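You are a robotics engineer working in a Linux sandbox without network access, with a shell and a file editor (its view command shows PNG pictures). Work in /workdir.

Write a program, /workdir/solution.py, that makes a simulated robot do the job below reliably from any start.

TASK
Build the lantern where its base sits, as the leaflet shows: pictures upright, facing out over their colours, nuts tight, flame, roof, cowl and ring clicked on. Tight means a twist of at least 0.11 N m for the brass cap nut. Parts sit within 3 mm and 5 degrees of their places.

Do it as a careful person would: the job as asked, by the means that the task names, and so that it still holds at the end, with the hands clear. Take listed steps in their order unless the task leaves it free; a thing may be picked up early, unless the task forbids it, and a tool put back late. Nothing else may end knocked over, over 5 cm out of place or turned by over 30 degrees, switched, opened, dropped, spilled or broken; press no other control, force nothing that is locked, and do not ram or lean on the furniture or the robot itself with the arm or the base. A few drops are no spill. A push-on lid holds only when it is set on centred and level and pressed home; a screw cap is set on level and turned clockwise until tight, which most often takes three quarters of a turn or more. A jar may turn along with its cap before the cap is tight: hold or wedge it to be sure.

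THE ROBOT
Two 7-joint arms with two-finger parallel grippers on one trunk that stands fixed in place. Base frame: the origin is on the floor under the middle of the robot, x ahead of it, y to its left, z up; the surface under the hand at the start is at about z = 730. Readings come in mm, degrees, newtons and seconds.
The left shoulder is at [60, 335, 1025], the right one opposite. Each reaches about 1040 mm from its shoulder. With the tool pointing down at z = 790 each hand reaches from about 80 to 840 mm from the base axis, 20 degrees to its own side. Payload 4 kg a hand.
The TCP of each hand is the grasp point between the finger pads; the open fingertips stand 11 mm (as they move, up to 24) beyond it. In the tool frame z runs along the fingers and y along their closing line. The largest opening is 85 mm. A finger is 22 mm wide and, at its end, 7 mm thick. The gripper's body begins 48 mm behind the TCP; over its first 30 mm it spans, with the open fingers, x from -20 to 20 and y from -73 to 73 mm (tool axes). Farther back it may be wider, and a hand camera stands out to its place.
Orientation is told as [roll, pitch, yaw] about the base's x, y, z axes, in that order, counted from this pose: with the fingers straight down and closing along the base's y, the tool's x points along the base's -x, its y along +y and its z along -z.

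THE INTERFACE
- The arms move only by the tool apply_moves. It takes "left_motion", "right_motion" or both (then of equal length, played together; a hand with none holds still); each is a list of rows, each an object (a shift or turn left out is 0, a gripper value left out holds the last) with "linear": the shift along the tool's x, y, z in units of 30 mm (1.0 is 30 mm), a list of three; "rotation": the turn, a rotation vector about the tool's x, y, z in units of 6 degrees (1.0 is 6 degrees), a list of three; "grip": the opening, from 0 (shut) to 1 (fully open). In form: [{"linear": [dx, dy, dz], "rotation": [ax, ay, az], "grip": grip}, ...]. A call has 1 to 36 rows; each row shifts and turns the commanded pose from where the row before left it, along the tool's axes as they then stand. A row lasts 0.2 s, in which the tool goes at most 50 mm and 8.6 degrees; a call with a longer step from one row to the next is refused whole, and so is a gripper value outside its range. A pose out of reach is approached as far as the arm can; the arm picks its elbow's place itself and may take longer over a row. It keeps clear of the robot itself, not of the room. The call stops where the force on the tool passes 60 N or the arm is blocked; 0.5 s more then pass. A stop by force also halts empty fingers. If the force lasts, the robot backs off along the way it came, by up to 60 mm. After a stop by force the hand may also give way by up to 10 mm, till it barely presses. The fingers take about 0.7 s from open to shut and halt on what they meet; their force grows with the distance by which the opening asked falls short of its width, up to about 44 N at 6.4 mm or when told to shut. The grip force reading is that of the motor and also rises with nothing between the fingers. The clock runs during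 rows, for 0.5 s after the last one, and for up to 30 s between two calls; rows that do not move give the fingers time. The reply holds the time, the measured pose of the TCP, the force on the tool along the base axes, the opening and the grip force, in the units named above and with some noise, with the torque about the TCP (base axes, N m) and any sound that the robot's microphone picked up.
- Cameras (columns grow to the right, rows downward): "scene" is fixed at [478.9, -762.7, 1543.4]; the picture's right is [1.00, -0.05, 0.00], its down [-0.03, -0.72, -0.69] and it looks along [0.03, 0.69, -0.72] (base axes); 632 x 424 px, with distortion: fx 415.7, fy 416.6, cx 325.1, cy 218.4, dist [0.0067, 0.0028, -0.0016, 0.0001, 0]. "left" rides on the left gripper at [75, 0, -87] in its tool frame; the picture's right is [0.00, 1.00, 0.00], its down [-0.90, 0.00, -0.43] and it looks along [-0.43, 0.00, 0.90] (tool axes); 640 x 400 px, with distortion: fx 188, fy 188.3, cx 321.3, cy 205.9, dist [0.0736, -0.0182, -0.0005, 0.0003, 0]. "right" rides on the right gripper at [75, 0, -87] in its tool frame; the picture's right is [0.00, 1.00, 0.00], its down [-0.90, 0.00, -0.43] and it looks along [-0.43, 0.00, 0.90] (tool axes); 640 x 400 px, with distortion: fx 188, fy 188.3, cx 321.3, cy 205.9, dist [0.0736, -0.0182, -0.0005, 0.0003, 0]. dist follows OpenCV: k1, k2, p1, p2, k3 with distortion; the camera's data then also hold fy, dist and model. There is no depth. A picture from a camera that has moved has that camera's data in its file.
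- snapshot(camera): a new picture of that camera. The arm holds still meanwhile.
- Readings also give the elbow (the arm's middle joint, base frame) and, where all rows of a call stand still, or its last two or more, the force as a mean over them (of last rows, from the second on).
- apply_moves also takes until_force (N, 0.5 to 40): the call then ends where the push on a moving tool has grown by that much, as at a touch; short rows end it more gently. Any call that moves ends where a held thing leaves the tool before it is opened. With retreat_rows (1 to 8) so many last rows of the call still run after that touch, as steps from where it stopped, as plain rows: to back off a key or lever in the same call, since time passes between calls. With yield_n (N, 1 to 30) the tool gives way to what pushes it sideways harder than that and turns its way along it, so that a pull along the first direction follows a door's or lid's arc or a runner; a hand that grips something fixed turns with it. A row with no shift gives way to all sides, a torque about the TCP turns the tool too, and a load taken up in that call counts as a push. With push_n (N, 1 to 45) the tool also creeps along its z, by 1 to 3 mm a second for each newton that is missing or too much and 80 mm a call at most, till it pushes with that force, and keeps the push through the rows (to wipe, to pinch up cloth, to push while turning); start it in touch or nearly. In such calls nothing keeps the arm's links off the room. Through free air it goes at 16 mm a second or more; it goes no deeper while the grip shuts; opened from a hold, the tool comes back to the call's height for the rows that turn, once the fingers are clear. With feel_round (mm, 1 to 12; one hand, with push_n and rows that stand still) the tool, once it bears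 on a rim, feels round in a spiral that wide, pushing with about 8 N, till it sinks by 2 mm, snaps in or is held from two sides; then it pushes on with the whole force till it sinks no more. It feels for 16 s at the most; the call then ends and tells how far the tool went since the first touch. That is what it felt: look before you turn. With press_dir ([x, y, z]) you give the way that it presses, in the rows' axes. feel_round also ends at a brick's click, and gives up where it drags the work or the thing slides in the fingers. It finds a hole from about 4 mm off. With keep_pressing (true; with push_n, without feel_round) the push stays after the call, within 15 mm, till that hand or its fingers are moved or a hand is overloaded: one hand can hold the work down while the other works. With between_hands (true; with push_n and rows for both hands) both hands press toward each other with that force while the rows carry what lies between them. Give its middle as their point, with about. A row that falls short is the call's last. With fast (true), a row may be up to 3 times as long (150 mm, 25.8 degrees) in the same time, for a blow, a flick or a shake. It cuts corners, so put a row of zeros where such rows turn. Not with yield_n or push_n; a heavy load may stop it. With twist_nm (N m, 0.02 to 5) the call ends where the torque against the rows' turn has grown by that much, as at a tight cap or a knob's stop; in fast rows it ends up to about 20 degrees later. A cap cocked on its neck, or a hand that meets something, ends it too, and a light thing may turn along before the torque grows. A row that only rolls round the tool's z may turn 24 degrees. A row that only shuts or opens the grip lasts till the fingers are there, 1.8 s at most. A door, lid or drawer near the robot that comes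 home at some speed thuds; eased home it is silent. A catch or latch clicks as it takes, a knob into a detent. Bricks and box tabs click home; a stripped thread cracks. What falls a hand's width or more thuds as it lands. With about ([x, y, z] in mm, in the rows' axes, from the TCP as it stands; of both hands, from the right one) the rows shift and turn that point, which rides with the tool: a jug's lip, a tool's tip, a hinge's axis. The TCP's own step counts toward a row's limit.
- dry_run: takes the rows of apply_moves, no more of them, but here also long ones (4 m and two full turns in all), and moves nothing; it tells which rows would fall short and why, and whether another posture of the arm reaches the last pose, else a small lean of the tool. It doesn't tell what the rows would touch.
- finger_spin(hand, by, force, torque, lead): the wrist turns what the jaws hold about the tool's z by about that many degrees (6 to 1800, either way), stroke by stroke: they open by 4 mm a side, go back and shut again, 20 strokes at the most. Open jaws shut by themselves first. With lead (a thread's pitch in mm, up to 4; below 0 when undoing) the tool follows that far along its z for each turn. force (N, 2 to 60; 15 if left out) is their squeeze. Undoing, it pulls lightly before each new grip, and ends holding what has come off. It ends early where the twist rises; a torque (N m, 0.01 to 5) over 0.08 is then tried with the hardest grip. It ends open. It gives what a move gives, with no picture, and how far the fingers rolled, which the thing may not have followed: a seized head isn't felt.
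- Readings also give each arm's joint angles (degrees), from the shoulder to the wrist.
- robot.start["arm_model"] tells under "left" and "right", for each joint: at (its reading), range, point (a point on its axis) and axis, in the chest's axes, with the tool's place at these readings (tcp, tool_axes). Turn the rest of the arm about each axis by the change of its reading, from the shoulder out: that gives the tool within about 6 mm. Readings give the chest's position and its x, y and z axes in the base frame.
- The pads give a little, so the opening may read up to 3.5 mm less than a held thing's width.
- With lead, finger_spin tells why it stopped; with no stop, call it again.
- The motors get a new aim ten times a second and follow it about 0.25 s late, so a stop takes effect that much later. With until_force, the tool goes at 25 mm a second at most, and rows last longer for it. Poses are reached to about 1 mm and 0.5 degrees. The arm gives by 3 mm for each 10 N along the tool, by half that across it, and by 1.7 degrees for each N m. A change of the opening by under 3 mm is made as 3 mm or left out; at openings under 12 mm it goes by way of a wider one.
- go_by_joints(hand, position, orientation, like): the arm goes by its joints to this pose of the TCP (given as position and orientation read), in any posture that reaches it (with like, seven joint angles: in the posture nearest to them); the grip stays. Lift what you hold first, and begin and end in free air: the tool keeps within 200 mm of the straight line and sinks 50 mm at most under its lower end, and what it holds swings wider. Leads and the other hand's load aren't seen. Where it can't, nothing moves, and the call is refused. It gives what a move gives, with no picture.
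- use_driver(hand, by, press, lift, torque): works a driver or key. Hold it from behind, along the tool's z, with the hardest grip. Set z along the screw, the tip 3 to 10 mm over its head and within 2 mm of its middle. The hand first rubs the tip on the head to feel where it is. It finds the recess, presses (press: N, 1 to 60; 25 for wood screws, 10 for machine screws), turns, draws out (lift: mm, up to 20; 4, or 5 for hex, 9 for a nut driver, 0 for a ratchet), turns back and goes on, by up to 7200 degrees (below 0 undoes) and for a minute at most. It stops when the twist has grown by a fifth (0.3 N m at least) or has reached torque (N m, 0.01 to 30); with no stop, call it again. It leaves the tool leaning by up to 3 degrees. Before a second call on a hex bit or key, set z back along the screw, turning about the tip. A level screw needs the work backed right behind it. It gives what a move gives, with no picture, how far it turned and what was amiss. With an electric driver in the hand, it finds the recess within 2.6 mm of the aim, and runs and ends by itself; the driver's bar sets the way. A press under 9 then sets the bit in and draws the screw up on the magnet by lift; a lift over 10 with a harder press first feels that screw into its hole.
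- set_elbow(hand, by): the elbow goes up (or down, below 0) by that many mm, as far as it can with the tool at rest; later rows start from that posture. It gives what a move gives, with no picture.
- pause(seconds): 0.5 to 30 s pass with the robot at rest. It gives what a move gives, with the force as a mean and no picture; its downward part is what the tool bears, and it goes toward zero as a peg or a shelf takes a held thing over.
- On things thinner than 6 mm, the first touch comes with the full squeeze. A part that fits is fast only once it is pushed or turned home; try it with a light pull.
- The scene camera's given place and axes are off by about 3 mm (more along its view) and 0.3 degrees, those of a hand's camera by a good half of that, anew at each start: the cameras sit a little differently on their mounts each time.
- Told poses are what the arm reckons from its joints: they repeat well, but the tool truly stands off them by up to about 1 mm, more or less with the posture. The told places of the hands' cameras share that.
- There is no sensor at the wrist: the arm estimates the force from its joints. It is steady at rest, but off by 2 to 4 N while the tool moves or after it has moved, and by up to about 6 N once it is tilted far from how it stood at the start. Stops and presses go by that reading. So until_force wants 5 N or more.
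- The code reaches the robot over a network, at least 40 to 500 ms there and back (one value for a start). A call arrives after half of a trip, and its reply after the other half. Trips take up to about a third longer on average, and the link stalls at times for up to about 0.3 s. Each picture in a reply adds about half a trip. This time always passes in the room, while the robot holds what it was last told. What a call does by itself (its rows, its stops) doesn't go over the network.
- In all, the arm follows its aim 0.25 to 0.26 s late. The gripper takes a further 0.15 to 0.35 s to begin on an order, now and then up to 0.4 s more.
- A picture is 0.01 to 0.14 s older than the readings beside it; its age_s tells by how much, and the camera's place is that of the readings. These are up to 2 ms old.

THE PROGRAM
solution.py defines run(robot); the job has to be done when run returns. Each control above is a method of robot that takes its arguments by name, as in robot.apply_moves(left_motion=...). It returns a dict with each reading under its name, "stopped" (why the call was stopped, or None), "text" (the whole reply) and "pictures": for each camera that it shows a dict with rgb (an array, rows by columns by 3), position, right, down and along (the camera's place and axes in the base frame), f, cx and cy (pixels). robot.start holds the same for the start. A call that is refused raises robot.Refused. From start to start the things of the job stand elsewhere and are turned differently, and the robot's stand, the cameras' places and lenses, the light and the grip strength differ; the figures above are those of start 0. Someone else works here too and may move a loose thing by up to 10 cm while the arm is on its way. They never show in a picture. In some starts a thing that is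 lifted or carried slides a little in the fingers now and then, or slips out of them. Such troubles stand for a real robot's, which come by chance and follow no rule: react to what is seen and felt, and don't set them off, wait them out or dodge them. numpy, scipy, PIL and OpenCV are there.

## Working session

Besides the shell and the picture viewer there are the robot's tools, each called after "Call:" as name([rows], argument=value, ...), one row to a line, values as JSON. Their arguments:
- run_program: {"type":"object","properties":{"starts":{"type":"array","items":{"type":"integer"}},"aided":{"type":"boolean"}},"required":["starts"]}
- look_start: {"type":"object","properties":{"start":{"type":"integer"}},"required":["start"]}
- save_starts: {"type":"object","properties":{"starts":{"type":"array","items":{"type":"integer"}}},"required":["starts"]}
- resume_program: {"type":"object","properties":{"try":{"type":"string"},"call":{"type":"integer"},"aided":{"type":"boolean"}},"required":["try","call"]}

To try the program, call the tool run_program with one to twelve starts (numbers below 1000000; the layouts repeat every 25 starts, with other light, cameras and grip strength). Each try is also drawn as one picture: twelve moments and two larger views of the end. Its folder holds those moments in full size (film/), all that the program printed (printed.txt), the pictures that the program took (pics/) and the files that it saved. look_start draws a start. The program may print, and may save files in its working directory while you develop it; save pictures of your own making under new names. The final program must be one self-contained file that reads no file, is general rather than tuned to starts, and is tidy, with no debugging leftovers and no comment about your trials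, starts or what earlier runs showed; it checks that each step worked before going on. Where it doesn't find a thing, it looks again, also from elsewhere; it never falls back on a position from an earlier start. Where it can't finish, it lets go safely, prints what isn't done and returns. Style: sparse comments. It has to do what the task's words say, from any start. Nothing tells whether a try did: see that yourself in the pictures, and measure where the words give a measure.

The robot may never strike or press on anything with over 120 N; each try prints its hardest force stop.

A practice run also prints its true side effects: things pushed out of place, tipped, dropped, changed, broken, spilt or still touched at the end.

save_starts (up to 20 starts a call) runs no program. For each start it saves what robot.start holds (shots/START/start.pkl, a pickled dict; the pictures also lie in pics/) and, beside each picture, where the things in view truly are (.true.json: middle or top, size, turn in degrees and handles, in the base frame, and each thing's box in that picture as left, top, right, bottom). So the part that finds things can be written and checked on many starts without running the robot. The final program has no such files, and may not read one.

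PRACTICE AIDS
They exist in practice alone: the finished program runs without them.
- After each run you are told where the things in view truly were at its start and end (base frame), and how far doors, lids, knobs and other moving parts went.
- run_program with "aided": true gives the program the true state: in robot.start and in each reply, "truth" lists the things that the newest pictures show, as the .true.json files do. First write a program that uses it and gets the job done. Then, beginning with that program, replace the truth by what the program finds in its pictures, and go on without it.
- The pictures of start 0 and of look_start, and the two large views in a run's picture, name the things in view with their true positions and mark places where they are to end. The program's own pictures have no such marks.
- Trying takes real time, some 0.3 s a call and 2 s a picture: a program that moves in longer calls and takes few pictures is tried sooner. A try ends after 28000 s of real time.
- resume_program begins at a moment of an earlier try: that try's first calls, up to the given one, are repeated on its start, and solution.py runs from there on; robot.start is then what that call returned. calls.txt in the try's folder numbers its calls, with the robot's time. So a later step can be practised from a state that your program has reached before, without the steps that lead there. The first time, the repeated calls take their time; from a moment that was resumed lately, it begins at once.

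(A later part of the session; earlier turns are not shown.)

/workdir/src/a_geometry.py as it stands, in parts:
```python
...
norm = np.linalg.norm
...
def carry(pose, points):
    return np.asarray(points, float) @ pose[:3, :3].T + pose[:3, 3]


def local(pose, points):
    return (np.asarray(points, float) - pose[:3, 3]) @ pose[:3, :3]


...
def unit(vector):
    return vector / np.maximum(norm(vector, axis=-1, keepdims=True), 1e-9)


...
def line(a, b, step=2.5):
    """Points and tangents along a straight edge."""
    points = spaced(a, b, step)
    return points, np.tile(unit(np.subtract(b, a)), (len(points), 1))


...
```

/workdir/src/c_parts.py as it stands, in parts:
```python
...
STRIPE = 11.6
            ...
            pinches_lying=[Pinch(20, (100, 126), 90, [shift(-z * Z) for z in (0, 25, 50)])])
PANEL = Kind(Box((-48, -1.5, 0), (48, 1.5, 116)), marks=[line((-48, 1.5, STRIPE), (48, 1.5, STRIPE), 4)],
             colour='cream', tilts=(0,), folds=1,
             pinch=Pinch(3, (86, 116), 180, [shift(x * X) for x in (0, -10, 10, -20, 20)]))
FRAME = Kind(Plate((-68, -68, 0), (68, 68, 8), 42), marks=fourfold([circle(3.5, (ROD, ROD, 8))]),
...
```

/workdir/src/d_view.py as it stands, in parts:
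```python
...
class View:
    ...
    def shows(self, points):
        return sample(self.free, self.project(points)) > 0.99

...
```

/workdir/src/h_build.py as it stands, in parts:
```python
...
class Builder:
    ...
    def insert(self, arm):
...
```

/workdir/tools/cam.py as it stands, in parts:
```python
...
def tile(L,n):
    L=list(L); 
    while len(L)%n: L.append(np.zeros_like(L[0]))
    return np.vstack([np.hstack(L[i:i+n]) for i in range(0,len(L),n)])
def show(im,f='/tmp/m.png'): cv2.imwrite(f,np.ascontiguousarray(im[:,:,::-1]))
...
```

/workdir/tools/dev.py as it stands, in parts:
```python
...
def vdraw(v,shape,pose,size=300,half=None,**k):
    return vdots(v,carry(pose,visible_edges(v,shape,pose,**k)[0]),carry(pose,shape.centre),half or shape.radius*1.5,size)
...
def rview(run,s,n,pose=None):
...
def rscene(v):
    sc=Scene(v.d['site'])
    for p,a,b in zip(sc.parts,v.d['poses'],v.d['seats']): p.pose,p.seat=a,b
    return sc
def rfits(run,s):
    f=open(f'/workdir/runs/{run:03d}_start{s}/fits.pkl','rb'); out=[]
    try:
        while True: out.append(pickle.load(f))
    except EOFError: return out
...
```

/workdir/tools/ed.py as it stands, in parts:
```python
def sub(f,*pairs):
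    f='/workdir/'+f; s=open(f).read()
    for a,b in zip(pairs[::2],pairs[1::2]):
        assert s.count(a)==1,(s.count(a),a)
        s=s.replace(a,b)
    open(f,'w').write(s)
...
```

```bash
cd /workdir && cat src/h_build.py
```

```text
# ---------------------------------------------------------------- building

TABLE_HEIGHT = 730.0
# Places of the left hand over the base, with yaw and lean; the right hand mirrors them.
CALIBRATION_TOUR = [((-10, 70, 180), 90, 10), ((-85, 10, 180), 180, 0), ((-20, 0, 180), 180, 25), ((-20, -40, 180), 270, -25)]
SURVEY_TOURS = {'left': [((-190, 110, 180), 90, 0), ((-200, 260, 180), 90, 10), ((-100, 400, 180), 120, 15),
                         ((60, 240, 190), 180, 30), ((80, 60, 190), 180, 35)],
                'right': [((80, -130, 180), 180, 35), ((30, -450, 160), 180, 20), ((-130, -450, 160), 180, 10),
                          ((-190, -300, 160), 270, 0), ((-190, -130, 170), 270, 0)]}
SEARCH_ORDER = (FRAME, ROOF, POST, CUP, COWL, BATTERY, FLAME, BODY, RING, NUT)
SEARCH_OFFSETS = [(0, 0, 0), (50, 60, -10), (-30, -70, 0)]
RETRY_OFFSETS = [(0, 0), (0, 0), (0, 0.7), (0, -0.7), (1, 0), (-1, 0), (0, 1.4), (0, -1.4)]


class Builder:
    def __init__(self, robot):
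        self.robot = robot
        self.arms = [Arm(robot, 'left'), Arm(robot, 'right')]
        self.scene = None

    def other(self, arm):
        return self.arms[arm is self.arms[0]]

    def space(self, arm, extra=()):
        return Space(self.scene, [*self.scene.known(arm.part), self.other(arm).hand, *extra])

    def move(self, arm, goal, gap=None):
        space = self.space(arm)
        path = space.route(arm, goal, gap or arm.gap)
        if not arm.manages(path):
            for roll in 0, -50, 50:
                if arm.manages(way_up := space.route(arm, arm.aloft(arm.aim @ turn(roll * Z)), arm.gap)):
                    break
            arm.follow(way_up)
            arm.unfold(arm.aloft(goal))
            path = space.route(arm, goal, gap or arm.gap)
        arm.follow(path, gap)

    def take_station(self, arm, poses, space):
        """Moves the open hand to the first of the poses that it has a plain way to; tells whether there was one."""
        for pose in itertools.islice(poses, 15):
            with contextlib.suppress(NoWay):
                path = space.route(arm, pose, FULL_GAP)
                if arm.strain(np.array(path)).max() < 2.5 + arm.strain(path[0]) and arm.manages(path):
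                    arm.follow(path, FULL_GAP)
                    return True
        return False

    def park(self, arm):
        if apart(arm.aim, arm.rest)[0] > 20:
            self.move(arm, arm.rest)
        if arm.tangled:
            arm.unfold(arm.rest)

    def call_up(self, arm):
        self.park(self.other(arm))
        if arm.tangled:
            self.park(arm)

    def look_from(self, arm, pose):
        self.move(arm, arm.eased(pose), FULL_GAP)
        return arm.look()

    # ------------------------------------------------------------ looking

    def find_site(self):
        for ahead, aside in (420, -120), (340, 40), (520, -60):
            for arm in self.arms:
                arm.unfold(tool_pose(arm.shoulder + (ahead, aside * arm.sign, -10), 180, 15))
            views = [arm.look() for arm in self.arms]
            site = find_base(views, TABLE_HEIGHT - TABLE)
            if site is not None:
                return site
        raise Mishap('the base is not in sight')

    def calibrate(self, arm):
        self.call_up(arm)
        for rise in 0, 15, 30:
            middle = self.scene.site[:3, 3] + rise * Z
            views = [self.look_from(arm, tool_pose(middle + np.multiply(place, (1, arm.sign, 1)), yaw * arm.sign, lean))
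                     for place, yaw, lean in CALIBRATION_TOUR]
            guesses = [self.scene.site, find_base(views[1:3], self.scene.site[2, 3])]
            arm.mount, site, support = max((calibrate(views, guess) for guess in guesses if guess is not None),
                                           key=lambda result: result[2])
            if support > 0.55:
                board = carry(site, plane(BOARD_LOW, BOARD_HIGH, 10, BOARD))
                arm.grey = np.median(np.vstack([sample(v.tint, v.project(board))[v.shows(board)] for v in views]), 0)
                return site, views
        raise Mishap(f'the {arm.side} camera does not make out the base')

    def tour(self, arm, offset=0, extra=()):
        self.call_up(arm)
        views = []
        for place, yaw, lean in [*SURVEY_TOURS[arm.side], *extra]:
            pose = tool_pose(carry(self.scene.site, place) + offset, yaw, lean)
            while self.space(arm).room(hand_shape(FULL_GAP), arm.eased(pose)) < ROOMY:
                pose = shift(-10, 0, 15) @ pose
            views.append(self.look_from(arm, pose))
        return views

    def survey(self):
        """Finds the base, calibrates both cameras on it and finds the parts."""
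        self.scene, views, sites = Scene(self.find_site()), [], []
        for arm in self.arms:
            site, seen = self.calibrate(arm)
            sites.append(site)
            views += seen + self.tour(arm)
        site = shift(np.mean(sites, 0)[:3, 3]) @ turn(bearing(np.mean(sites, 0)[:3, 0]) * Z)
        for arm, own in zip(self.arms, sites):
            arm.bias = site[:3, 3] - own[:3, 3]
            arm.aim = arm.pose
        self.scene = Scene(site)
        for offset in SEARCH_OFFSETS[::-1]:
            if self.scene.sort_panels(views):
                break
            views += self.tour(self.arms[0], offset)
        else:
            raise Mishap('the pictures on the panels cannot be made out')
        self.discover(views)

    def discover(self, views):
        for kind in SEARCH_ORDER:
            missing = [part for part in self.scene.parts if part.shape is kind and part.pose is None]
            if missing:
                self.scene.discover(missing, views)

    def search(self, part):
        for offset in SEARCH_OFFSETS:
            views = []
            for arm in self.arms:
                views += self.tour(arm, offset, [((x, 50 * arm.sign, 210), 180, lean) for x, lean in [(-190, 10), (20, 30)]])
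            self.discover(views)
            if part.pose is not None:
                return
        raise Lost(f'the {part.name} is nowhere in sight')

    def inspect(self, part, wary=False):
        """Pictures of a part from different sides: close ones, or wary ones from outside all that it may stand in."""
        radius, views = part.shape.radius, []
        targets = circle(60 if wary else 0.6 * radius, part.centre, 99)[0]
        zone = Thing(Shape(cylinder(170, TABLE, min(2 * radius, 125))), shift(*part.centre[:2], self.scene.site[2, 3]))
        through = [part, zone] if wary else [part]
        for arm in sorted(self.arms, key=lambda arm: norm(arm.shoulder - part.centre)):
            for slant in (45, 45, 10)[len(views):]:
                self.call_up(arm)
                space = self.space(arm, through[1:])
                lines = [part.centre - view.eye for view in views]
                poses = space.viewpoints(
                    arm, targets, through, (170 if wary else 100) + radius, slant, lines + edgewise(part),
                    lambda pose: np.inf if any(angle(part.centre - carry(pose, CAMERA_AT), line) < 15 for line in lines) else 0)
                if not self.take_station(arm, poses, space):
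                    break
                views.append(arm.look())
        if not views:
            raise Mishap(f'no camera gets near the {part.name}')
        return views

    def track_down(self, part):
        """Looks for a part round where it was last known to be, and then everywhere."""
        if part.pose is not None:
            views = self.inspect(part, wary=True)
            score, part.pose = self.scene.recognise(part, views, part.spot)
            if score < 0.6:
                part.pose = None
                self.scene.discover([part], views)
        if part.pose is None:
            self.search(part)

    def locate(self, part):
        """Makes sure of a loose part's pose, searching for it if it is not where it was."""
        for _ in range(3):
            if part.astray or part.pose is None:
                self.track_down(part)
            views, spot = self.inspect(part), part.spot
            score, pose = self.scene.recognise(part, views, spot)
            if score < 0.62 and len(part.shape.tilts) > 1:
                spot = carry(pose, part.shape.coloured.centre) if score > 0.35 else spot
                score, pose = self.scene.recognise(part, views, spot, thorough=True)
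            part.astray = score < 0.42
            if not part.astray:
                flipped = part.shape is PANEL and pose[:3, 1] @ part.pose[:3, 1] < 0
                part.pose = max(pose @ QUARTERS[2 * flipped] @ part.shape.flips, key=lambda pose: pose[2, 2])
                part.inspected = True
                return
        raise Mishap(f'the {part.name} cannot be made out')

    def sight(self, arm, helper):
        """Measures the held part and its mates in the same pictures; returns its seat as the mates truly stand."""
        arm.come_to_rest()
        part, views = arm.part, [hand.look() for hand in (arm, helper) if hand]
        things = self.scene.known(None, part.seat[:3, 3], 200) + [Thing(finger_shape(round(arm.gap)), arm.pose)]
        for view in views:
            self.scene.anchor(view, part.mates, things)
        for mate in part.mates:
            mate.pose = fit(mate.shape, mate.seat, views, (0.8, 0.8, 0.4, 0.5, 0.5, 2.5), 2.5,
                            others=[thing for thing in things if thing is not mate])[0]
        tool, others = shift(views[0].offset) @ arm.pose, [thing for thing in things if thing is not part]
        pads = tool_pose(carry(tool, (fingertip(arm.gap) - 10) * Z), bearing(tool[:3, 1]) - 90)
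        part.pose = fit_held(part.shape, tool @ arm.hold, views, pads, others)
        arm.hold = inverse(tool) @ part.pose
        part.pose = arm.pose @ arm.hold
        return shift(-views[0].offset) @ true_seat(part)

    # ------------------------------------------------------------ handling

    def plan(self, part, things=None):
        """A transfer of the part straight to its seat, or None."""
        if part.pose[2, 2] < 0.8:
            return None
        space = Space(self.scene, things or self.scene.known(part))
        goals = [part.seat @ repeat for repeat in part.shape.repeats]
        return plan_transfer(self.arms, part, goals, space, part.sunk, part.entry)

    def pick(self, part, transfer):
        arm, kind = transfer.arm, part.shape
        part.tried.append(part.pose @ transfer.grip)
        self.call_up(arm)
        ready = arm.eased(withdrawn(part.pose @ transfer.grip, 45))
        self.move(arm, ready, transfer.opening)
        view, others, part.certain = arm.look(), self.scene.known(part, part.centre, 150), False
        if len(visible_edges(view, kind, part.pose, others)[0]) > 30:
            pose, support = fit(kind, part.pose, [view], (2, 2, 0.2, 0.5, 0.5, 3), 3.5, others=others)
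            if support < 0.2:
                raise Mishap(f'the {part.name} has moved')
            part.pose = pose
        part.origin, tool = part.pose, part.pose @ transfer.grip
        arm.follow([withdrawn(tool, 28)], step=10)
        if not self.take_hold(arm, tool, transfer.width):
            arm.set_gap(transfer.opening)
            arm.follow([ready], step=15)
            raise Mishap(f'the fingers missed the {part.name}')
        missed = local(arm.pose, tool[:3, 3]) * (1, 0, 1)
        arm.part, arm.hold = part, shift(missed) @ inverse(transfer.grip)
        self.lift(arm)

    def take_hold(self, arm, tool, width):
        """Feels down to the tool pose and shuts the fingers; tells whether they hold something of this width."""
        arm.width = width
        if arm.feel(withdrawn(tool, 3), 8):
            arm.follow([tool])
            arm.settle(tool, within=0.7)
            arm.set_gap(0)
        return abs(arm.gap - width) < min(2.5, width / 2)

    def lift(self, arm):
        """Draws the held part straight up, clear of its stand or its seat."""
        part, tool = arm.part, arm.aim
        across, up = np.split(local(part.seat, part.pose[:3, 3]), [2])
        height = max(part.entry + 5 - up[0], 5) if norm(across) < 10 else 25
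        if norm(across) < 10 and not arm.feel(raised(tool, height), 5, 12):
            raise Mishap(f'the {part.name} is stuck')
        arm.follow([withdrawn(tool, height), arm.eased(withdrawn(tool, height + 20))], step=12)

    def release(self, arm):
        arm.part = None
        arm.set_gap(arm.width + 10)
        arm.follow([arm.eased(withdrawn(arm.aim, height)) for height in (20, 45)], step=12)

    def put_down(self, arm, goal):
        tool = goal @ inverse(arm.hold)
        self.move(arm, arm.eased(raised(tool, 42)))
        if arm.feel(raised(tool, 4), 5):
            arm.feel(raised(tool, -0.5), 1)
        arm.follow([arm.pose])
        self.release(arm)

    def post_helper(self, arm):
        """Brings the free hand's camera to where it sees the held part and its mates from the side."""
        helper, part = self.other(arm), arm.part
        wide, _, high = part.shape.corners.max(0)
        targets = carry(part.pose, [(x * wide, 0, z) for x in (-0.8, 0, 0.8) for z in (-20, 0, high / 3, high / 1.5)])
        lowered = Thing(arm.hand.shape, part.seat @ inverse(arm.hold))
        space = Space(self.scene, self.scene.known() + [arm.hand, lowered])
        bones = cKDTree(np.vstack([arm.bones(arm.pose), arm.bones(lowered.pose)]))

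        def crowding(pose):
            berth = bones.query(helper.bones(pose))[0].min()
            return np.inf if berth < 160 else max(220 - berth, 0) / 40

        poses = space.viewpoints(helper, targets, [part, lowered], 110 + 0.6 * part.shape.radius, 65,
                                 [part.centre - carry(arm.pose, CAMERA_AT)] + edgewise(part), crowding)
        return helper if self.take_station(helper, poses, space) else None

    def lower(self, arm, seat):
        """Slides the held part down to its seat; returns how far above that it stops."""
        mouth = max(arm.part.entry - 17, -2)
        for height, step in (mouth, 1.2), (min(mouth, 10), 5), (-2, 1.5):
            descent = (arm.aim @ arm.hold)[2, 3] - seat[2, 3] - height
            if descent > 0.5 and not arm.feel(raised(arm.aim, -descent), step):
                break
        return arm.part.pose[2, 3] - seat[2, 3]

    def insert(self, arm):
        part = arm.part

        def over(seat, height):
            return raised(seat, part.entry + height) @ inverse(arm.hold)

        self.move(arm, arm.eased(over(true_seat(part), 30)))
        helper = self.post_helper(arm)
        for offset in RETRY_OFFSETS:
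            seat = self.sight(arm, helper)
            aimed = over(seat @ shift(*offset, 0), 2.5)
            if not arm.feel(aimed, 5):
                aimed = raised(aimed, arm.pose[2, 3] - aimed[2, 3] + 3)
                arm.follow([raised(arm.pose, 3)])
            arm.settle(aimed, arm.hold[:3, 3])
            proud = self.lower(arm, seat)
            if proud > 3 and part.shape is not PANEL:
                arm.feel_round()
                proud = self.lower(arm, seat)
            if 3 < proud < 25:
                proud = self.lower(arm, self.sight(arm, helper))
            if proud < (25 if part.shape is PANEL else 3.5):
                self.release(arm)
                self.confirm(part, part.seat, [hand.look() for hand in (arm, helper) if hand])
                part.placed = True
                return
            arm.feel(raised(arm.pose, max(part.entry + 7 - proud, 7)), 5, 12)
        raise Mishap(f'the {part.name} does not go home')

    def confirm(self, part, seat, views):
        """Checks in pictures that a part that was let go sits in its seat."""
        others = self.scene.known(part, part.centre, 200)
        pose, support = fit(part.shape, seat, views, (1.5, 1.5, 2, 1.5, 1.5, 3), 4, others=others)
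        part.pose = seat
        if support < 0.3 or norm(carry(pose, part.shape.centre) - part.centre) > 5:
            raise Mishap(f'the {part.name} is not seen in its seat')

    def grip_seated(self, part, width, height):
        """Grips a seated part with the fingertips at this height on it, as upright as an arm can; returns that arm."""
        options = []
        for arm, lean in itertools.product(self.arms, range(-20, 21)):
            tools = part.pose @ part.shape.repeats @ backed(tool_pose((height + abs(lean) / 5) * Z, 0, lean), fingertip(width))
            costs = abs(lean) + effort(arm, tools, 3) + np.abs(arm.posture(tools)[2]) / 200
            options.append((costs.min(), arm, tools[costs.argmin()]))
        _, arm, tool = min(options, key=lambda option: option[0])
        self.call_up(arm)
        self.move(arm, arm.eased(raised(tool, 45)), width + 12)
        arm.follow([arm.eased(raised(tool, 25))], step=10)
        if not self.take_hold(arm, tool, width):
            self.release(arm)
            part.placed = False
            raise Mishap(f'the {part.name} is not in its seat')
        return arm

    def press(self, part):
        if not any('snap' in arm.sounds for arm in self.arms):
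            arm = self.grip_seated(part, part.knob[0], part.knob[1] + 1.5)
            arm.bear_down()
            self.release(arm)
            if 'snap' not in arm.sounds:
                part.placed = False
                raise Mishap(f'the {part.name} did not click')
        for arm in self.arms:
            arm.sounds = ''

    def tighten(self, nut):
        arm = self.grip_seated(nut, NUT.pinch.width, 3)
        for _ in range(7):
            arm.call('finger_spin', hand=arm.side, by=1500, force=20, torque=0.16, lead=PITCH / 2)
            slipped_at = re.findall(r'at about ([\d.]+) N m', arm.reply['text'])
            tight = 'rose to the torque' in arm.reply['text'] or any(float(twist) >= 0.13 for twist in slipped_at)
            if tight or arm.gap < arm.width:
                break
        self.release(arm)
        nut.pose = raised(nut.seat, -THREAD)
        if not tight:
            raise Mishap('a cap nut is not tight yet')
        self.confirm(nut, nut.pose, [arm.look()])

    def recover(self):
        """Puts back what a hand still holds and brings both hands clear."""
        for arm in sorted(self.arms, key=lambda arm: arm.part is not None):
            if arm.part:
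                self.lift(arm)
                self.put_down(arm, arm.part.origin)
            try:
                self.park(arm)
            except Mishap:
                arm.feel(arm.eased(raised(backed(arm.aim, 30), 30)), 5, 15)
                self.park(arm)

    def fallen(self, part):
        """Where to look first for a part that has slipped out."""
        for pose in part.origin, part.seat:
            if norm((part.centre - carry(pose, part.shape.centre))[:2]) < 15:
                return pose
        back = 40 * unit((part.origin - part.pose)[:3, 3] * (1, 1, 0))
        return self.scene.laid(part.shape, shift(-part.pose[:3, 3]) @ part.pose, part.centre + back)

    def set_aside(self, part):
        space, options = Space(self.scene, self.scene.known(part)), []
        for part.pose in part.pose @ part.shape.flips:
            if transfer := plan_detour(self.arms, part, space):
                options.append((transfer, part.pose))
        if not options:
            raise Mishap(f'the {part.name} cannot be reached')
        transfer, part.pose = min(options, key=lambda option: option[0].cost)
        self.pick(part, transfer)
        self.put_down(transfer.arm, transfer.goal)

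    def clear_ahead(self, part):
        """Moves a part out while it can be had, if the lantern would hem it in by the time it is due."""
        def cost(things):
            transfer = self.plan(part, things) or plan_detour(self.arms, part, Space(self.scene, things))
            return transfer.cost if transfer else np.inf

        if part.pose is None or norm(local(self.scene.site, part.centre) - 50 * X) > 200:
            return
        if not part.inspected:
            self.locate(part)
        index = self.scene.parts.index(part)
        built = [Thing(earlier.shape, earlier.seat) for earlier in self.scene.parts[:index]]
        left = [later for later in self.scene.parts[index + 1:] if later.pose is not None]
        if cost(self.scene.jig + built + left) > max(cost(self.scene.known(part)) + 0.2, 3):
            self.locate(part)
            if plan_detour(self.arms, part, Space(self.scene, self.scene.known(part))):
                self.set_aside(part)

    def install(self, part):
        while not part.placed:
            if not part.certain:
                self.locate(part)
            if not part.knob and any(np.less(apart(part.pose, part.seat @ r), (2, 8)).all() for r in part.shape.repeats):
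                part.placed = True
            elif transfer := self.plan(part):
                part.seat = transfer.goal
                self.pick(part, transfer)
                self.insert(transfer.arm)
            elif part.detours < 6:
                part.detours += 1
                self.set_aside(part)
            else:
                raise Lost(f'the {part.name} offers no grip')
        if part.shape is NUT:
            self.tighten(part)
        if part.knob:
            self.press(part)
        part.done = True

    def persist(self, step, part, tries=8):
        for attempt in range(tries):
            try:
                if attempt:
                    self.recover()
                return step(part)
            except Mishap as mishap:
                print(f'Trouble: {mishap}.')
                if isinstance(mishap, Slipped):
                    part.pose, part.astray = self.fallen(part), True
                    part.tried.clear()
        raise Lost(f'the {part.name} could not be fitted')

    def build(self):
        self.survey()
        parts = self.scene.parts
        for previous, part in zip(parts[-1:] + parts, parts):
            if part.shape in (CUP, POST, PANEL) and previous.shape is not part.shape:
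                for late in parts:
                    if late.shape in (NUT, COWL, RING):
                        self.persist(self.clear_ahead, late)
            self.persist(self.install, part)

    def stand_back(self):
        for _ in range(3 if self.scene else 0):
            try:
                return self.recover()
            except Mishap as mishap:
                print(f'Trouble: {mishap}.')


def edgewise(part):
    """Sight lines along which a standing panel shows little of itself."""
    return [part.pose[:3, 0]] * 4 if part.shape is PANEL and part.pose[2, 2] > 0.9 else []


def true_seat(part):
    """The part's seat, moved as its mates stand off theirs where it meets them."""
    if not part.mates:
        return part.seat
    mouth = raised(part.seat, part.entry)
    nominal = np.array([np.clip(local(mouth, mate.seat[:3, 3]), -46, 46) * X for mate in part.mates])
    actual = np.array([carry(inverse(mouth) @ mate.pose @ inverse(mate.seat) @ mouth, point)
                       for mate, point in zip(part.mates, nominal)])
    skew = np.degrees(actual[:, 1] @ nominal[:, 0] / (nominal[:, 0] @ nominal[:, 0] + 1))
    return part.seat @ shift(*actual.mean(0)[:2], 0) @ turn(skew * Z)


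def run(robot):
    builder = Builder(robot)
    try:
        builder.build()
    except (Mishap, Lost) as trouble:
        print(f'Stopped: {trouble}.')
    builder.stand_back()
    left = [part.name for part in builder.scene.parts if not part.done] if builder.scene else ['everything']
    print('Not done: ' + ', '.join(left) + '.' if left else 'The lantern is built.')
```

```bash
cd /workdir && cat dev/log.py; cat exp/drop.py exp/x17.py; cat tools/smoke.py tools/ev.sh tools/w.sh tools/ed.py
```

```text
# ================================================================ development logging (not in the final program)
import os, pickle, time, traceback, sys
np.set_printoptions(precision=1, suppress=True, linewidth=200)
_T0 = time.time(); _LOG = open('log.txt', 'w'); _say = print
_START = int(os.getcwd().split('start')[-1]) if 'start' in os.getcwd() else -1
_S = {'b': None, 'n': 0, 't': 0, 'stack': [], 'truth': []}
def print(*a):
    _say('%6.1f' % _S['t'], *a, file=_LOG, flush=True)
_KN = {id(v): k for k, v in list(globals().items()) if isinstance(v, Kind)}
def _pz(pose): return '%s t%.1f@%.0f' % (pose[:3, 3], angle(pose[:3, 2], Z), bearing(pose[:3, 2]))
def _truth(part):
    tt = [t for t in _S['truth'] or [] if part.name in t['name'] and 'centre' in t]
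    if not tt or part.pose is None: return ''
    t = min(tt, key=lambda t: norm(t['centre'] - part.centre))
    return 'TRUE-est %s tilt %s/%.1f yaw %s' % (t['centre'] - part.centre, t.get('tilt'), angle(part.pose[:3, 2], Z), t.get('yaw'))
_call = Arm.call
class _Stop(BaseException): pass
LIMIT, REAL = 3900, 7000
def _logged_call(self, control, **k):
    before = self.reply
    if _S['t'] > LIMIT or time.time() - _T0 > REAL: raise _Stop()
    try:
        return _call(self, control, **k)
    finally:
        r, h = self.reply, self.side
        if r is not before:
            old, _S['t'], _S['truth'] = _S['truth'] or [], r['time'], r.get('truth')
            held = [a.part.name for a in _S['b'].arms if a.part]
            for a, b in zip(old, _S['truth'] or []):
                if a['name'] == b['name'] and not any(n in a['name'] for n in held) and norm(np.subtract(a['centre'], b['centre'])) > 4: print('MOVED', a['name'], a['centre'], b['centre'], b.get('tilt'), '/'.join(_S['stack']))
            ex = [l for l in r['text'].split('\n') if l and not l.startswith(('time', 'left_', 'right_', 'chest', 'left joints', 'right joints'))]
            rows = k.get(h + '_motion', [])
            o = {a: b for a, b in k.items() if a not in (h + '_motion', 'press_dir', 'position', 'orientation', 'like', 'hand')}
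            print('   ', h[0], '/'.join(_S['stack'][-1:]), len(rows) or control, o or '', self.pose[:3, 3], np.array(r[h + '_orientation']), 'F', np.array(r[h + '_contact_force']),
                  'M', r[h + '_moment'], 'g', r[h + '_finger_gap'], r[h + '_grasp_force'], 'q', np.round(r[h + '_joint angles']).astype(int), *ex)
Arm.call = _logged_call
def _look(self):
    r = self.robot.snapshot(camera=self.side); p = dict(r['pictures'][self.side]); v = View(p, self)
    _S['truth'] = r.get('truth'); _S['n'] += 1; v.n = _S['n']; sc = _S['b'].scene
    p['rgb'] = cv2.imencode('.png', p['rgb'], [cv2.IMWRITE_PNG_COMPRESSION, 1])[1]
    os.makedirs('v', exist_ok=True)
    pickle.dump(dict(picture=p, side=self.side, pose=self.pose, gap=self.gap, bias=self.bias, mount=self.mount, grey=self.grey, truth=r.get('truth'), tag=list(_S['stack']),
                     site=sc and sc.site, poses=sc and [q.pose for q in sc.parts], seats=sc and [q.seat for q in sc.parts], time=_S['t'],
                     arms=[(a.pose, a.gap, a.part and sc.parts.index(a.part), a.hold) for a in _S['b'].arms]), open('v/%d.pkl' % v.n, 'wb'))
    print('    look', v.n, self.side[0], '/'.join(_S['stack']))
    return v
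Arm.look = _look
_fit = fit
def fit(shape, pose, views, *a, **k):
    out = _fit(shape, pose, views, *a, **k)
    if _S['stack'] and _S['stack'][-1] not in ('recognise', 'held'):
        print('  fit', _KN.get(id(shape)), [v.n for v in views], 'sup %.2f' % out[1], 'd', out[0][:3, 3] - pose[:3, 3], 'rot', rotation_vector(out[0] @ inverse(pose)), '->', _pz(out[0]), 'off', *[v.offset for v in views if v.offset.any()])
        pickle.dump((_KN.get(id(shape)), [(v.n, v.pose) for v in views], pose, out, list(_S['stack'])), open('fits.pkl', 'ab'))
    return out
_held = fit_held
def fit_held(shape, pose, views, *a):
    _S['stack'].append('held'); t0 = time.process_time()
    try: out = _held(shape, pose, views, *a)
    finally: _S['stack'].pop()
    sup = _fit(shape, out, views, [0.01] * 6, 1, others=a[1])[1]
    print('  held', _KN.get(id(shape)), [v.n for v in views], 'sup %.2f' % sup, 'd', out[:3, 3] - pose[:3, 3], 'rot', rotation_vector(out @ inverse(pose)), 'off', *[v.offset for v in views], 'cpu %.0f' % (time.process_time() - t0))
    pickle.dump((_KN.get(id(shape)), [(v.n, v.pose) for v in views], pose, (out, sup), list(_S['stack'])), open('fits.pkl', 'ab'))
    return out
def _wrap(cls, name, after=None):
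    if not hasattr(cls, name): return
    f = getattr(cls, name)
    def g(self, *a, **k):
        _S['stack'].append(name); t0 = time.process_time()
        try:
            out = f(self, *a, **k)
        finally:
            _S['stack'].pop()
        if after: after(self, out, time.process_time() - t0, *a, **k)
        return out
    setattr(cls, name, g)
def _rec(self, out, dt, part, views, spot, *a, **k):
    print('  recognise', part.name, [v.n for v in views], spot, k or '', 'score %.2f' % out[0], carry(out[1], part.shape.centre), 'tilt %.0f' % angle(out[1][:3, 2], Z), 'cpu %.0f' % dt)
    pickle.dump((_KN.get(id(part.shape)), [(v.n, v.pose) for v in views], spot, out[::-1], _S['stack'] + ['recognise']), open('fits.pkl', 'ab'))
def _surv(self, out, dt):
    print('SITE', _pz(self.scene.site), 'yaw %.2f' % bearing(self.scene.site[:3, 0]), [(a.bias, a.mount[:3, 3]) for a in self.arms], 'cpu %.0f' % dt)
    pickle.dump([p.pose for p in self.scene.parts], open('found.pkl', 'wb'))
    for p in self.scene.parts: print('FOUND', p.name, None if p.pose is None else '%s %.0f' % (p.centre, angle(p.pose[:3, 2], Z)))
def _pick(self, out, dt, part, t):
    print('PICKED', part.name, t.arm.side, 'cost %.1f' % t.cost, 'open', t.opening, 'lean %.0f->%.0f' % (angle((part.origin @ t.grip)[:3, 2], -Z), angle((t.goal @ t.grip)[:3, 2], -Z)), _truth(part))
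def _sight(self, out, dt, arm, *a, **k):
    print('SIGHT', arm.part.name, 'part', _pz(arm.part.pose), 'seat', _pz(out), 'yaw %.1f/%.1f' % (bearing(arm.part.pose[:3, 0]), bearing(out[:3, 0])), _truth(arm.part))
_wrap(Scene, 'recognise', _rec); _wrap(Builder, 'survey', _surv); _wrap(Builder, 'pick', _pick); _wrap(Builder, 'sight', _sight)
_wrap(Builder, 'locate', lambda s, o, dt, part, *a: print('LOCATED', part.name, part.centre, 'cpu %.0f' % dt, _truth(part)))
_wrap(Builder, 'lower', lambda s, o, dt, arm, *a: print('LOWERED', arm.part.name, 'proud %.1f' % o, _truth(arm.part)))
_wrap(Builder, 'install', lambda s, o, dt, part: print('DONE', part.name, 'real %d' % (time.time() - _T0), _truth(part)))
_wrap(Arm, 'bear_down'); _wrap(Arm, 'unfold', lambda s, o, dt, *a: print('UNFOLDED', s.side, '/'.join(_S['stack'])))
def _manages(self, poses):
    t0 = time.time(); rows = rows_through([self.aim] + poses[:-1:1 + len(poses) // 35] + poses[-1:])
    text = self.robot.dry_run(**{self.side + '_motion': rows})['text']; _S['dry'] = _S.get('dry', 0) + time.time() - t0
    if 'fall short' in text: print('SHORT', self.side, '/'.join(_S['stack']), len(rows), text[-170:], 'real %d' % _S['dry'])
    return 'fall short' not in text
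Arm.manages = _manages
for _n in 'calibrate tour search track_down inspect release put_down post_helper insert tighten recover set_aside park move lift confirm press grip_seated'.split(): _wrap(Builder, _n)
_persist = Builder.persist
TRIES = 6
def _go_on(self, step, part, **k):
    try:
        return _persist(self, step, part, TRIES)
    except Exception as e:
        print('GAVE UP', part.name, e if isinstance(e, (Mishap, Lost)) else traceback.format_exc()); _say('GAVE UP', part.name)
        _S['fails'] = _S.get('fails', 0) + 1
        if _S['fails'] > GO_ON: raise _Stop()
        try: self.recover()
        except Mishap as m:
            print('recover failed', m)
            for a in self.arms:
                a.part = None; a.aim = a.pose; a.set_gap(a.gap + 12); a.follow([a.eased(raised(a.aim, max(0, 1000 - a.aim[2, 3])))])
GO_ON = 1
Builder.persist = _go_on
_init = Builder.__init__
def _new(self, robot):
    _S['b'] = self; _init(self, robot)
Builder.__init__ = _new
_run = run
def run(robot):
    try: _run(robot)
    except _Stop: _say('GUARD')
    except Exception as e:
        print(traceback.format_exc()); _say('CRASH', repr(e)[:100])

_DROP = {'row': None}
_send = Arm.send
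def _dropping(self, rows, **k):
    if _DROP['row'] is not None and self.part and _S['stack'][-2:] == ['insert', 'move']:
        n, _DROP['row'] = min(_DROP['row'], len(rows) - 1), None
        rows = [dict(r) for r in rows[:n + 3]]; rows[n]['grip'] = (self.gap + 7) / 85
        part, self.part = self.part, None
        _send(self, rows); self.aim = self.pose; part.pose = self.pose @ self.hold
        _send(self, [{'grip': 0}]); print('DROPPED', part.name, 'row', n, self.pose[:3, 3], _truth(part))
        raise Slipped(f'the {part.name} slipped out')
    return _send(self, rows, **k)
Arm.send = _dropping

def _exp(self):
    global LIMIT, TRIES, GO_ON
    LIMIT, TRIES, GO_ON = 1100, 2, 9
    rs = np.random.RandomState(_START)
    self.survey(); P = self.scene.parts
    for p in P[4:8]:
        if _START % 2: _DROP['row'] = rs.randint(0, 9); TRIES = 3
        self.persist(self.install, p)
    if _START % 2: return
    for p in P[8:12]:
        _DROP['row'] = rs.randint(0, 9)
        try: self.install(p)
        except Slipped:
            p.pose = self.fallen(p); self.recover()
            vs = self.inspect(p, wary=True)
            tr = [t for v in vs for t in pickle.load(open('v/%d.pkl' % v.n, 'rb'))['truth'] or [] if t['name'] == p.name]
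            print('PANEL', p.name, [v.n for v in vs], tr[:1])
            p.pose = None
    self.recover()
Builder.build = _exp
"""Runs the dev build (solution.py) on the fake robot; real perception code is executed once per kind, results ignored."""
import sys,os,time; sys.path.insert(0,'/workdir/tools')
import fake,pickle,numpy as np
n=int(sys.argv[1]) if len(sys.argv)>1 else 8
os.makedirs(f'/tmp/smoke_start{n}',exist_ok=True); os.chdir(f'/tmp/smoke_start{n}')
G={'__name__':'sol'}; exec(compile(open('/workdir/solution.py').read(),'/workdir/solution.py','exec'),G)
poses=pickle.load(open(f'/workdir/tools/found{n}.pkl','rb')); site=fake.shift(660,-25+fake.Y0.get(n,0),759)
r=fake.Robot(n); B,S=G['Builder'],G['Scene']; seen={}
def once(f,result,k=2):
    def g(*a,**kw):
        seen[f]=seen.get(f,0)+1
        if seen[f]<=k: f(*a,**kw)
        return result(*a,**kw)
    return g
G['find_base']=once(G['find_base'],lambda *a:site); G['calibrate']=once(G['calibrate'],lambda *a:(np.eye(4),site,0.8))
fn='_fit' if '_fit' in G else 'fit'; G[fn]=once(G[fn],lambda s,p,*a,**k:(p,0.8),150)
def disc(self,parts,views):
    for p in parts: p.pose=poses[self.parts.index(p)]
def sp(self,views):
    for p,k in zip([p for p in self.parts if p.mark],(2,1,0,3)): p.pose=site@G['RACKS'][k]; p.certain=True
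    return True
S.discover=once(S.discover,disc); S.sort_panels=once(S.sort_panels,sp); S.recognise=once(S.recognise,lambda s,p,*a,**k:(0.8,np.eye(4) if p.pose is None else p.pose),20)
S.anchor=once(S.anchor,lambda s,v,*a:setattr(v,'offset',np.zeros(3)),30)
pick,init=B.take_hold,B.__init__
def p2(s,a,t,w): r.width=w; return pick(s,a,t,w)
def i2(s,robot): r.b=s; init(s,robot)
B.take_hold,B.__init__=p2,i2
G['run'](r); print('sim',int(r.t),'calls',r.n,'pics',r.pics)
if os.path.exists('log.txt'): os.system('grep -A12 -E "Traceback|Trouble|GAVE" log.txt | cut -c1-200 | head -40; grep -c DONE log.txt')
#!/bin/bash
# ev.sh RUN START [T0 T1]: events
awk -v a=${3:-0} -v b=${4:-99999} '$1+0>=a && $1+0<=b' /workdir/runs/0$1_start$2/log.txt | grep -E "${P:-PICKED|Trouble|GAVE|DONE|CLICK|LOWERED|Traceback|Stopped|Not done}" | sed -E 's/ +/ /g; s/\[ /[/g; s/ \]/]/g; s/ yaw [-0-9.]+$//; s/TRUE-est/T/; s/real [0-9]+//' | cut -c1-${C:-110}
#!/bin/bash
# w.sh RUN START T0 T1 [cols]: log window without joint angles
awk -v a=$3 -v b=$4 '$1+0>=a && $1+0<=b' /workdir/runs/0$1_start$2/log.txt | sed -E 's/ q \[[^]]*\]//; s/  +/ /g; s/\[ /[/g; s/ \]/]/g; s/stopped: the force on the tool changed/FORCE/; s/\{.until_force.: ([0-9]+)\}/uf\1/' | if [ -z "$M" ]; then sed -E 's/ M \[[^]]*\]//'; else cat; fi | grep -v " look " | cut -c1-${5:-190}
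def sub(f,*pairs):
    f='/workdir/'+f; s=open(f).read()
    for a,b in zip(pairs[::2],pairs[1::2]):
        assert s.count(a)==1,(s.count(a),a)
        s=s.replace(a,b)
    open(f,'w').write(s)
def between(f,a,b,new):
    "replace from the start of a up to the start of b (None: end of file)"
    f='/workdir/'+f; s=open(f).read(); assert s.count(a)==1,(s.count(a),a)
    i=s.index(a); j=len(s) if b is None else s.index(b,i+1)
    open(f,'w').write(s[:i]+new+s[j:])
```

```bash
cd /workdir && python - <<'E'
import sys; sys.path.insert(0,'tools')
from ed import *
sub('src/c_parts.py',"marks=[line((-48, 1.5, STRIPE), (48, 1.5, STRIPE), 4)],\n             colour='cream', tilts=(0,), folds=1,","colour='cream', tilts=(0,), folds=1,\n             marks=[line((-48, 1.5, z), (48, 1.5, z), 4) for z in (STRIPE, 116 - STRIPE)],")
E
grep -n -A3 "^PANEL" src/c_parts.py; ls runs/017_start200 runs/017_start200/v | head -20; cat tools/dev.py; cat tools/sv.py tools/pv.py; df -h /workdir | tail -1; nproc; free -g
```

```text
61:PANEL = Kind(Box((-48, -1.5, 0), (48, 1.5, 116)), colour='cream', tilts=(0,), folds=1,
62-             marks=[line((-48, 1.5, z), (48, 1.5, z), 4) for z in (STRIPE, 116 - STRIPE)],
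63-             pinch=Pinch(3, (86, 116), 180, [shift(x * X) for x in (0, -10, 10, -20, 20)]))
64-FRAME = Kind(Plate((-68, -68, 0), (68, 68, 8), 42), marks=fourfold([circle(3.5, (ROD, ROD, 8))]),
runs/017_start200:
calls.txt
film.png
fits.pkl
found.pkl
log.txt
printed.txt
solution.py
v

runs/017_start200/v:
1.pkl
10.pkl
11.pkl
12.pkl
13.pkl
14.pkl
15.pkl
16.pkl
17.pkl
import sys,glob; sys.path.insert(0,'/workdir/tools')
from cam import pk,tile,show,crop,proj,start,ortho,onz,tri
import pickle,os
try: os.remove('/tmp/m.png')
except OSError: pass
for f in sorted(glob.glob('/workdir/src/*.py')): exec(compile(open(f).read(),f,'exec'))
np.set_printoptions(precision=2,suppress=True,linewidth=150)
from cal0 import adj
CAL=pickle.load(open('/workdir/tools/cal_start0.pkl','rb'))
def pic0(run,n):
    p=pk(run,n)
    if 'pictures' in p: side,p=list(p['pictures'].items())[0]; p['side']=side
    return adj(p,CAL[p['side']])
def dots(p,P,centre,half,size=450,col=(255,0,0)):
    im,M=crop(p,centre,half,size); im=im.copy()
    if len(P):
        for u,v in proj(p,P)@M[:,:2].T+M[:,2]:
            if abs(u)<5000 and abs(v)<5000: cv2.circle(im,(int(u*16),int(v*16)),14,col,-1,cv2.LINE_AA,4)
    return im[::-1,::-1].copy()
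def vis(p,shape,pose):
    eye=local(pose,p['position']); P,T=shape.contour(eye); k=~shape.hides(eye,P,-0.15)
    return carry(pose,P[k]),T[k]@pose[:3,:3].T
def rpy(pos,o):
    T=shift(pos); T[:3,:3]=Rotation.from_euler('xyz',o,degrees=True).as_matrix(); return T@DOWN
class FakeArm:
    def __init__(s): s.bias=np.zeros(3); s.mount=np.eye(4)
Y0={1:-100,23:-100,7:-50,8:-50,2:50,4:50,5:50,9:50,19:100,22:100}
SURV=[1,2,4,5,6,8,9,10,12,19,22,23]
def mkview(p,arms):
    if p['side']=='scene': v=View(p)
    else:
        a=arms[p['side']]; a.pose=shift(p['tool'][0]+a.bias); a.pose[:3,:3]=p['tool'][1]; a.gap=p['gap']; v=View(p,a)
    v.truth=p.get('truth'); return v
def survey(s):
    arms={'left':FakeArm(),'right':FakeArm()}; V={}
    for f in sorted(glob.glob(f'/workdir/runs/01[02]_start{s}/*.pkl')): V[f.split('/')[-1][:-4]]=mkview(pickle.load(open(f,'rb')),arms)
    return arms,V
def vdots(v,P,centre,half,size=300,col=(255,0,0),im=None):
    u=v.project(np.array(centre,float)); s=size/(2*half*v.scale(centre)); M=np.array([[s,0,size/2-s*u[0]],[0,s,size/2-s*u[1]]])
    im=cv2.warpAffine(np.clip(v.rgb if im is None else im,0,255).astype(np.uint8),M,(size,size),flags=cv2.INTER_CUBIC)
    if len(P):
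        for a,b in v.project(P)@M[:,:2].T+M[:,2]:
            if abs(a)<5000 and abs(b)<5000: cv2.circle(im,(int(a*16),int(b*16)),13,col,-1,cv2.LINE_AA,4)
    return im[::-1,::-1].copy()
def vdraw(v,shape,pose,size=300,half=None,**k):
    return vdots(v,carry(pose,visible_edges(v,shape,pose,**k)[0]),carry(pose,shape.centre),half or shape.radius*1.5,size)
def calibrated(s):
    arms,V=survey(s); site=shift(660,-25+Y0.get(s,0),759)
    for side,a in arms.items():
        a.mount,a.site,a.sup=calibrate([v for n,v in V.items() if n[:2]=='c'+side[0]],site@nudge(np.array([1.5,-1.5,0,0,0,1]))); a.bias=site[:3,3]-a.site[:3,3]
    return arms,V,site
def truths(V):
    out={}
    for v in V.values():
        for t in v.truth or []:
            if not any(k[0]==t['name'] and norm(np.subtract(k[1],t['centre']))<12 for k in out): out[t['name'],tuple(t['centre'])]=t
    return list(out.values())
NAMES={'cup':CUP,'body':BODY,'battery':BATTERY,'flame':FLAME,'cowl':COWL,'ring':RING,'nut':NUT,'roof':ROOF}
def mkscene(s):
    arms,V,site=calibrated(s); sc=Scene(site); hv=[v for v in V.values() if v.arm]
    P=carry(site,plane(BOARD_LOW,BOARD_HIGH,10,BOARD).reshape(-1,3))
    for a in arms.values(): a.grey=np.median(np.vstack([sample(v.tint,v.project(P))[v.shows(P)] for v in hv if v.arm is a]),0)
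    sc.sort_panels(hv)
    return arms,V,hv,sc
KINDS={k:v for k,v in globals().items() if isinstance(v,Kind)}
def rview(run,s,n,pose=None):
    d=pickle.load(open(f'/workdir/runs/{run:03d}_start{s}/v/{n}.pkl','rb')); a=FakeArm()
    a.pose,a.gap,a.bias,a.mount,a.grey,a.side=d['pose'],d['gap'],d['bias'],d['mount'],d['grey'],d['side']
    if 'survey' in d['tag']:
        fs=sorted(glob.glob(f'/workdir/runs/{run:03d}_start{s}/v/*.pkl'),key=lambda f:int(f.split('/')[-1][:-4]))
        e=next(e for e in (pickle.load(open(f,'rb')) for f in fs[n:]) if e['side']==a.side and 'survey' not in e['tag'])
        a.pose=shift(e['bias']-a.bias)@a.pose; a.bias,a.mount,a.grey=e['bias'],e['mount'],e['grey']; d['site']=e['site']
    p=dict(d['picture']); p['rgb']=cv2.imdecode(p['rgb'],1); v=View(p,a); v.d=d; v.n=n; v.truth=d['truth']
    if pose is not None: v.offset=pose[:3,3]-v.pose[:3,3]
    return v
def rscene(v):
    sc=Scene(v.d['site'])
    for p,a,b in zip(sc.parts,v.d['poses'],v.d['seats']): p.pose,p.seat=a,b
    return sc
def rfits(run,s):
    f=open(f'/workdir/runs/{run:03d}_start{s}/fits.pkl','rb'); out=[]
    try:
        while True: out.append(pickle.load(f))
    except EOFError: return out
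def label(im,t):
    im=np.ascontiguousarray(im); cv2.putText(im,t,(3,13),0,0.45,(0,0,0),3); cv2.putText(im,t,(3,13),0,0.45,(255,255,0),1); return im
"""sv.py RUN START:VIEW[:KIND] ... : the fit that used this view, drawn in all its views"""
import sys; sys.path.insert(0,'/workdir/tools')
from dev import *
run=int(sys.argv[1]); L=[]; size=int(os.environ.get('S',300))
for a in sys.argv[2:]:
    s,n,*k=a.split(':'); s,n=int(s),int(n)
    kind,vs,p0,(pose,sup),tag=[f for f in rfits(run,s) if n in [m for m,_ in f[1]] and (not k or f[0]==k[0])][-1]
    for m,vp in vs:
        v=rview(run,s,m,vp); K=KINDS[kind]; c=carry(pose,K.centre); half=K.radius*1.5
        if 'sight' in tag and K.radius>60: c=carry(pose,(0,0,0 if not k else 120)); half=32 if K is POST else 80
        L.append(label(vdots(v,carry(pose,visible_edges(v,K,pose)[0]),c,half,size),f'{s}:{m} {kind} {sup:.2f}'))
show(tile(L,int(os.environ.get('N',4))))
"""pv.py RUN START VIEW ... : plain pictures"""
import sys; sys.path.insert(0,'/workdir/tools')
from dev import *
run,s=int(sys.argv[1]),int(sys.argv[2]); L=[]
for n in sys.argv[3:]:
    v=rview(run,s,int(n)); L.append(label(v.rgb.astype(np.uint8)[::-1,::-1],n))
    if os.environ.get('T'):
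        for t in v.truth or []:
            if os.environ['T'] in t['name']: print(n,{k:t[k] for k in t if k in('name','centre','tilt','yaw')})
show(tile(L,int(os.environ.get('N',2))))
/dev/vda        252G  5.4G   76G   7% /
2
               total        used        free      shared  buff/cache   available
Mem:               3           0           1           0           2           3
Swap:              0           0           0
```

```bash
cd /workdir && grep "fit PANEL" runs/017_start20[02]/log.txt | cut -c1-120 | head; cat > /tmp/a.py <<'E'
import sys; sys.path.insert(0,'/workdir/tools')
from dev import *
L=[]
for s in (200,202):
    fs=[f for f in rfits(17,s) if f[0]=='PANEL'][:4]
    for kind,vs,p0,(pose,sup),tag in fs:
        v=rview(17,s,vs[0][0],vs[0][1]); L.append(vdraw(v,PANEL,pose,300,70))
show(tile(L,4))
E
OMP_NUM_THREADS=1 python /tmp/a.py
```

```text
runs/017_start200/log.txt: 319.6   fit PANEL [41] sup 0.73 d [ 0.3 -0.7  0. ] rot [ 0.   0.1 -0. ] -> [664.9 164.3 738.6
runs/017_start200/log.txt: 356.8   fit PANEL [45] sup 0.63 d [ 0.3 -0.3 -0. ] rot [0.  0.1 0.1] -> [559.7 279.4 738.6] t
runs/017_start200/log.txt: 390.4   fit PANEL [49] sup 0.76 d [ 0.1 -0.  -0. ] rot [0.  0.  0.2] -> [559.8 164.7 738.6] t
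runs/017_start200/log.txt: 425.6   fit PANEL [53] sup 0.35 d [ 0.7 -0.2 -0. ] rot [ 0.1  0.1 -0.4] -> [665.1 279.8 738.6
runs/017_start202/log.txt: 406.4   fit PANEL [47] sup 0.81 d [-0.2 -0.6  0. ] rot [0.  0.1 0. ] -> [664.5 214.2 738.7] t
runs/017_start202/log.txt: 439.2   fit PANEL [51] sup 0.70 d [0.7 0.8 0. ] rot [-0.  -0.3  0.3] -> [560.5 330.7 738.7] t
runs/017_start202/log.txt: 466.7   fit PANEL [55] sup 0.69 d [ 0.1  0.5 -0. ] rot [-0.   0.   0.1] -> [559.8 215.4 738.7
runs/017_start202/log.txt: 497.3   fit PANEL [59] sup 0.73 d [0.1 0.2 0. ] rot [ 0.   0.  -0.1] -> [664.9 330.  738.7] t
```

View /tmp/m.png

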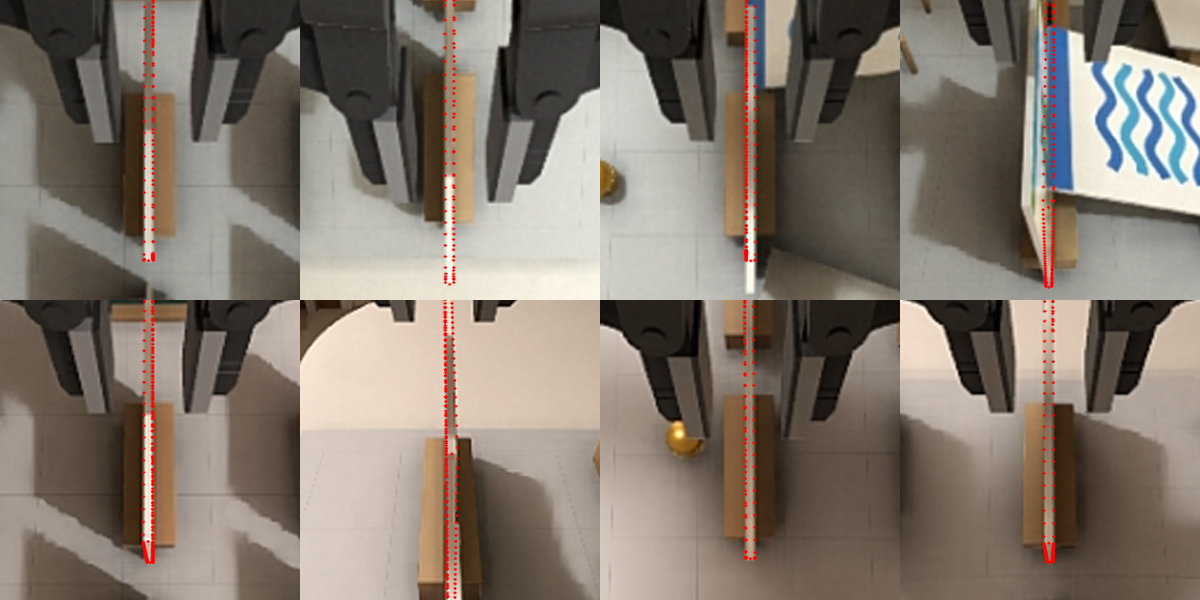

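```bash
cd /workdir && cat > /tmp/a.py <<'E'
import sys; sys.path.insert(0,'/workdir/tools')
from dev import *
L=[]
for s in (200,202,204):
    v0=rview(17,s,30); sc=rscene(v0)
    for p in sc.parts[8:12]:
        best=None
        for n in range(3,13):
            v=rview(17,s,n); e=unit(local(p.pose,v.eye)-PANEL.centre)[1]*v.shows(carry(p.pose,PANEL.corners)).mean()/norm(v.eye-p.centre)
            if best is None or e>best[0]: best=e,v
        L.append(vdraw(best[1],PANEL,p.pose,300,75))
show(tile(L[:8],4))
E
OMP_NUM_THREADS=1 python /tmp/a.py
```

```text
(no output)
```

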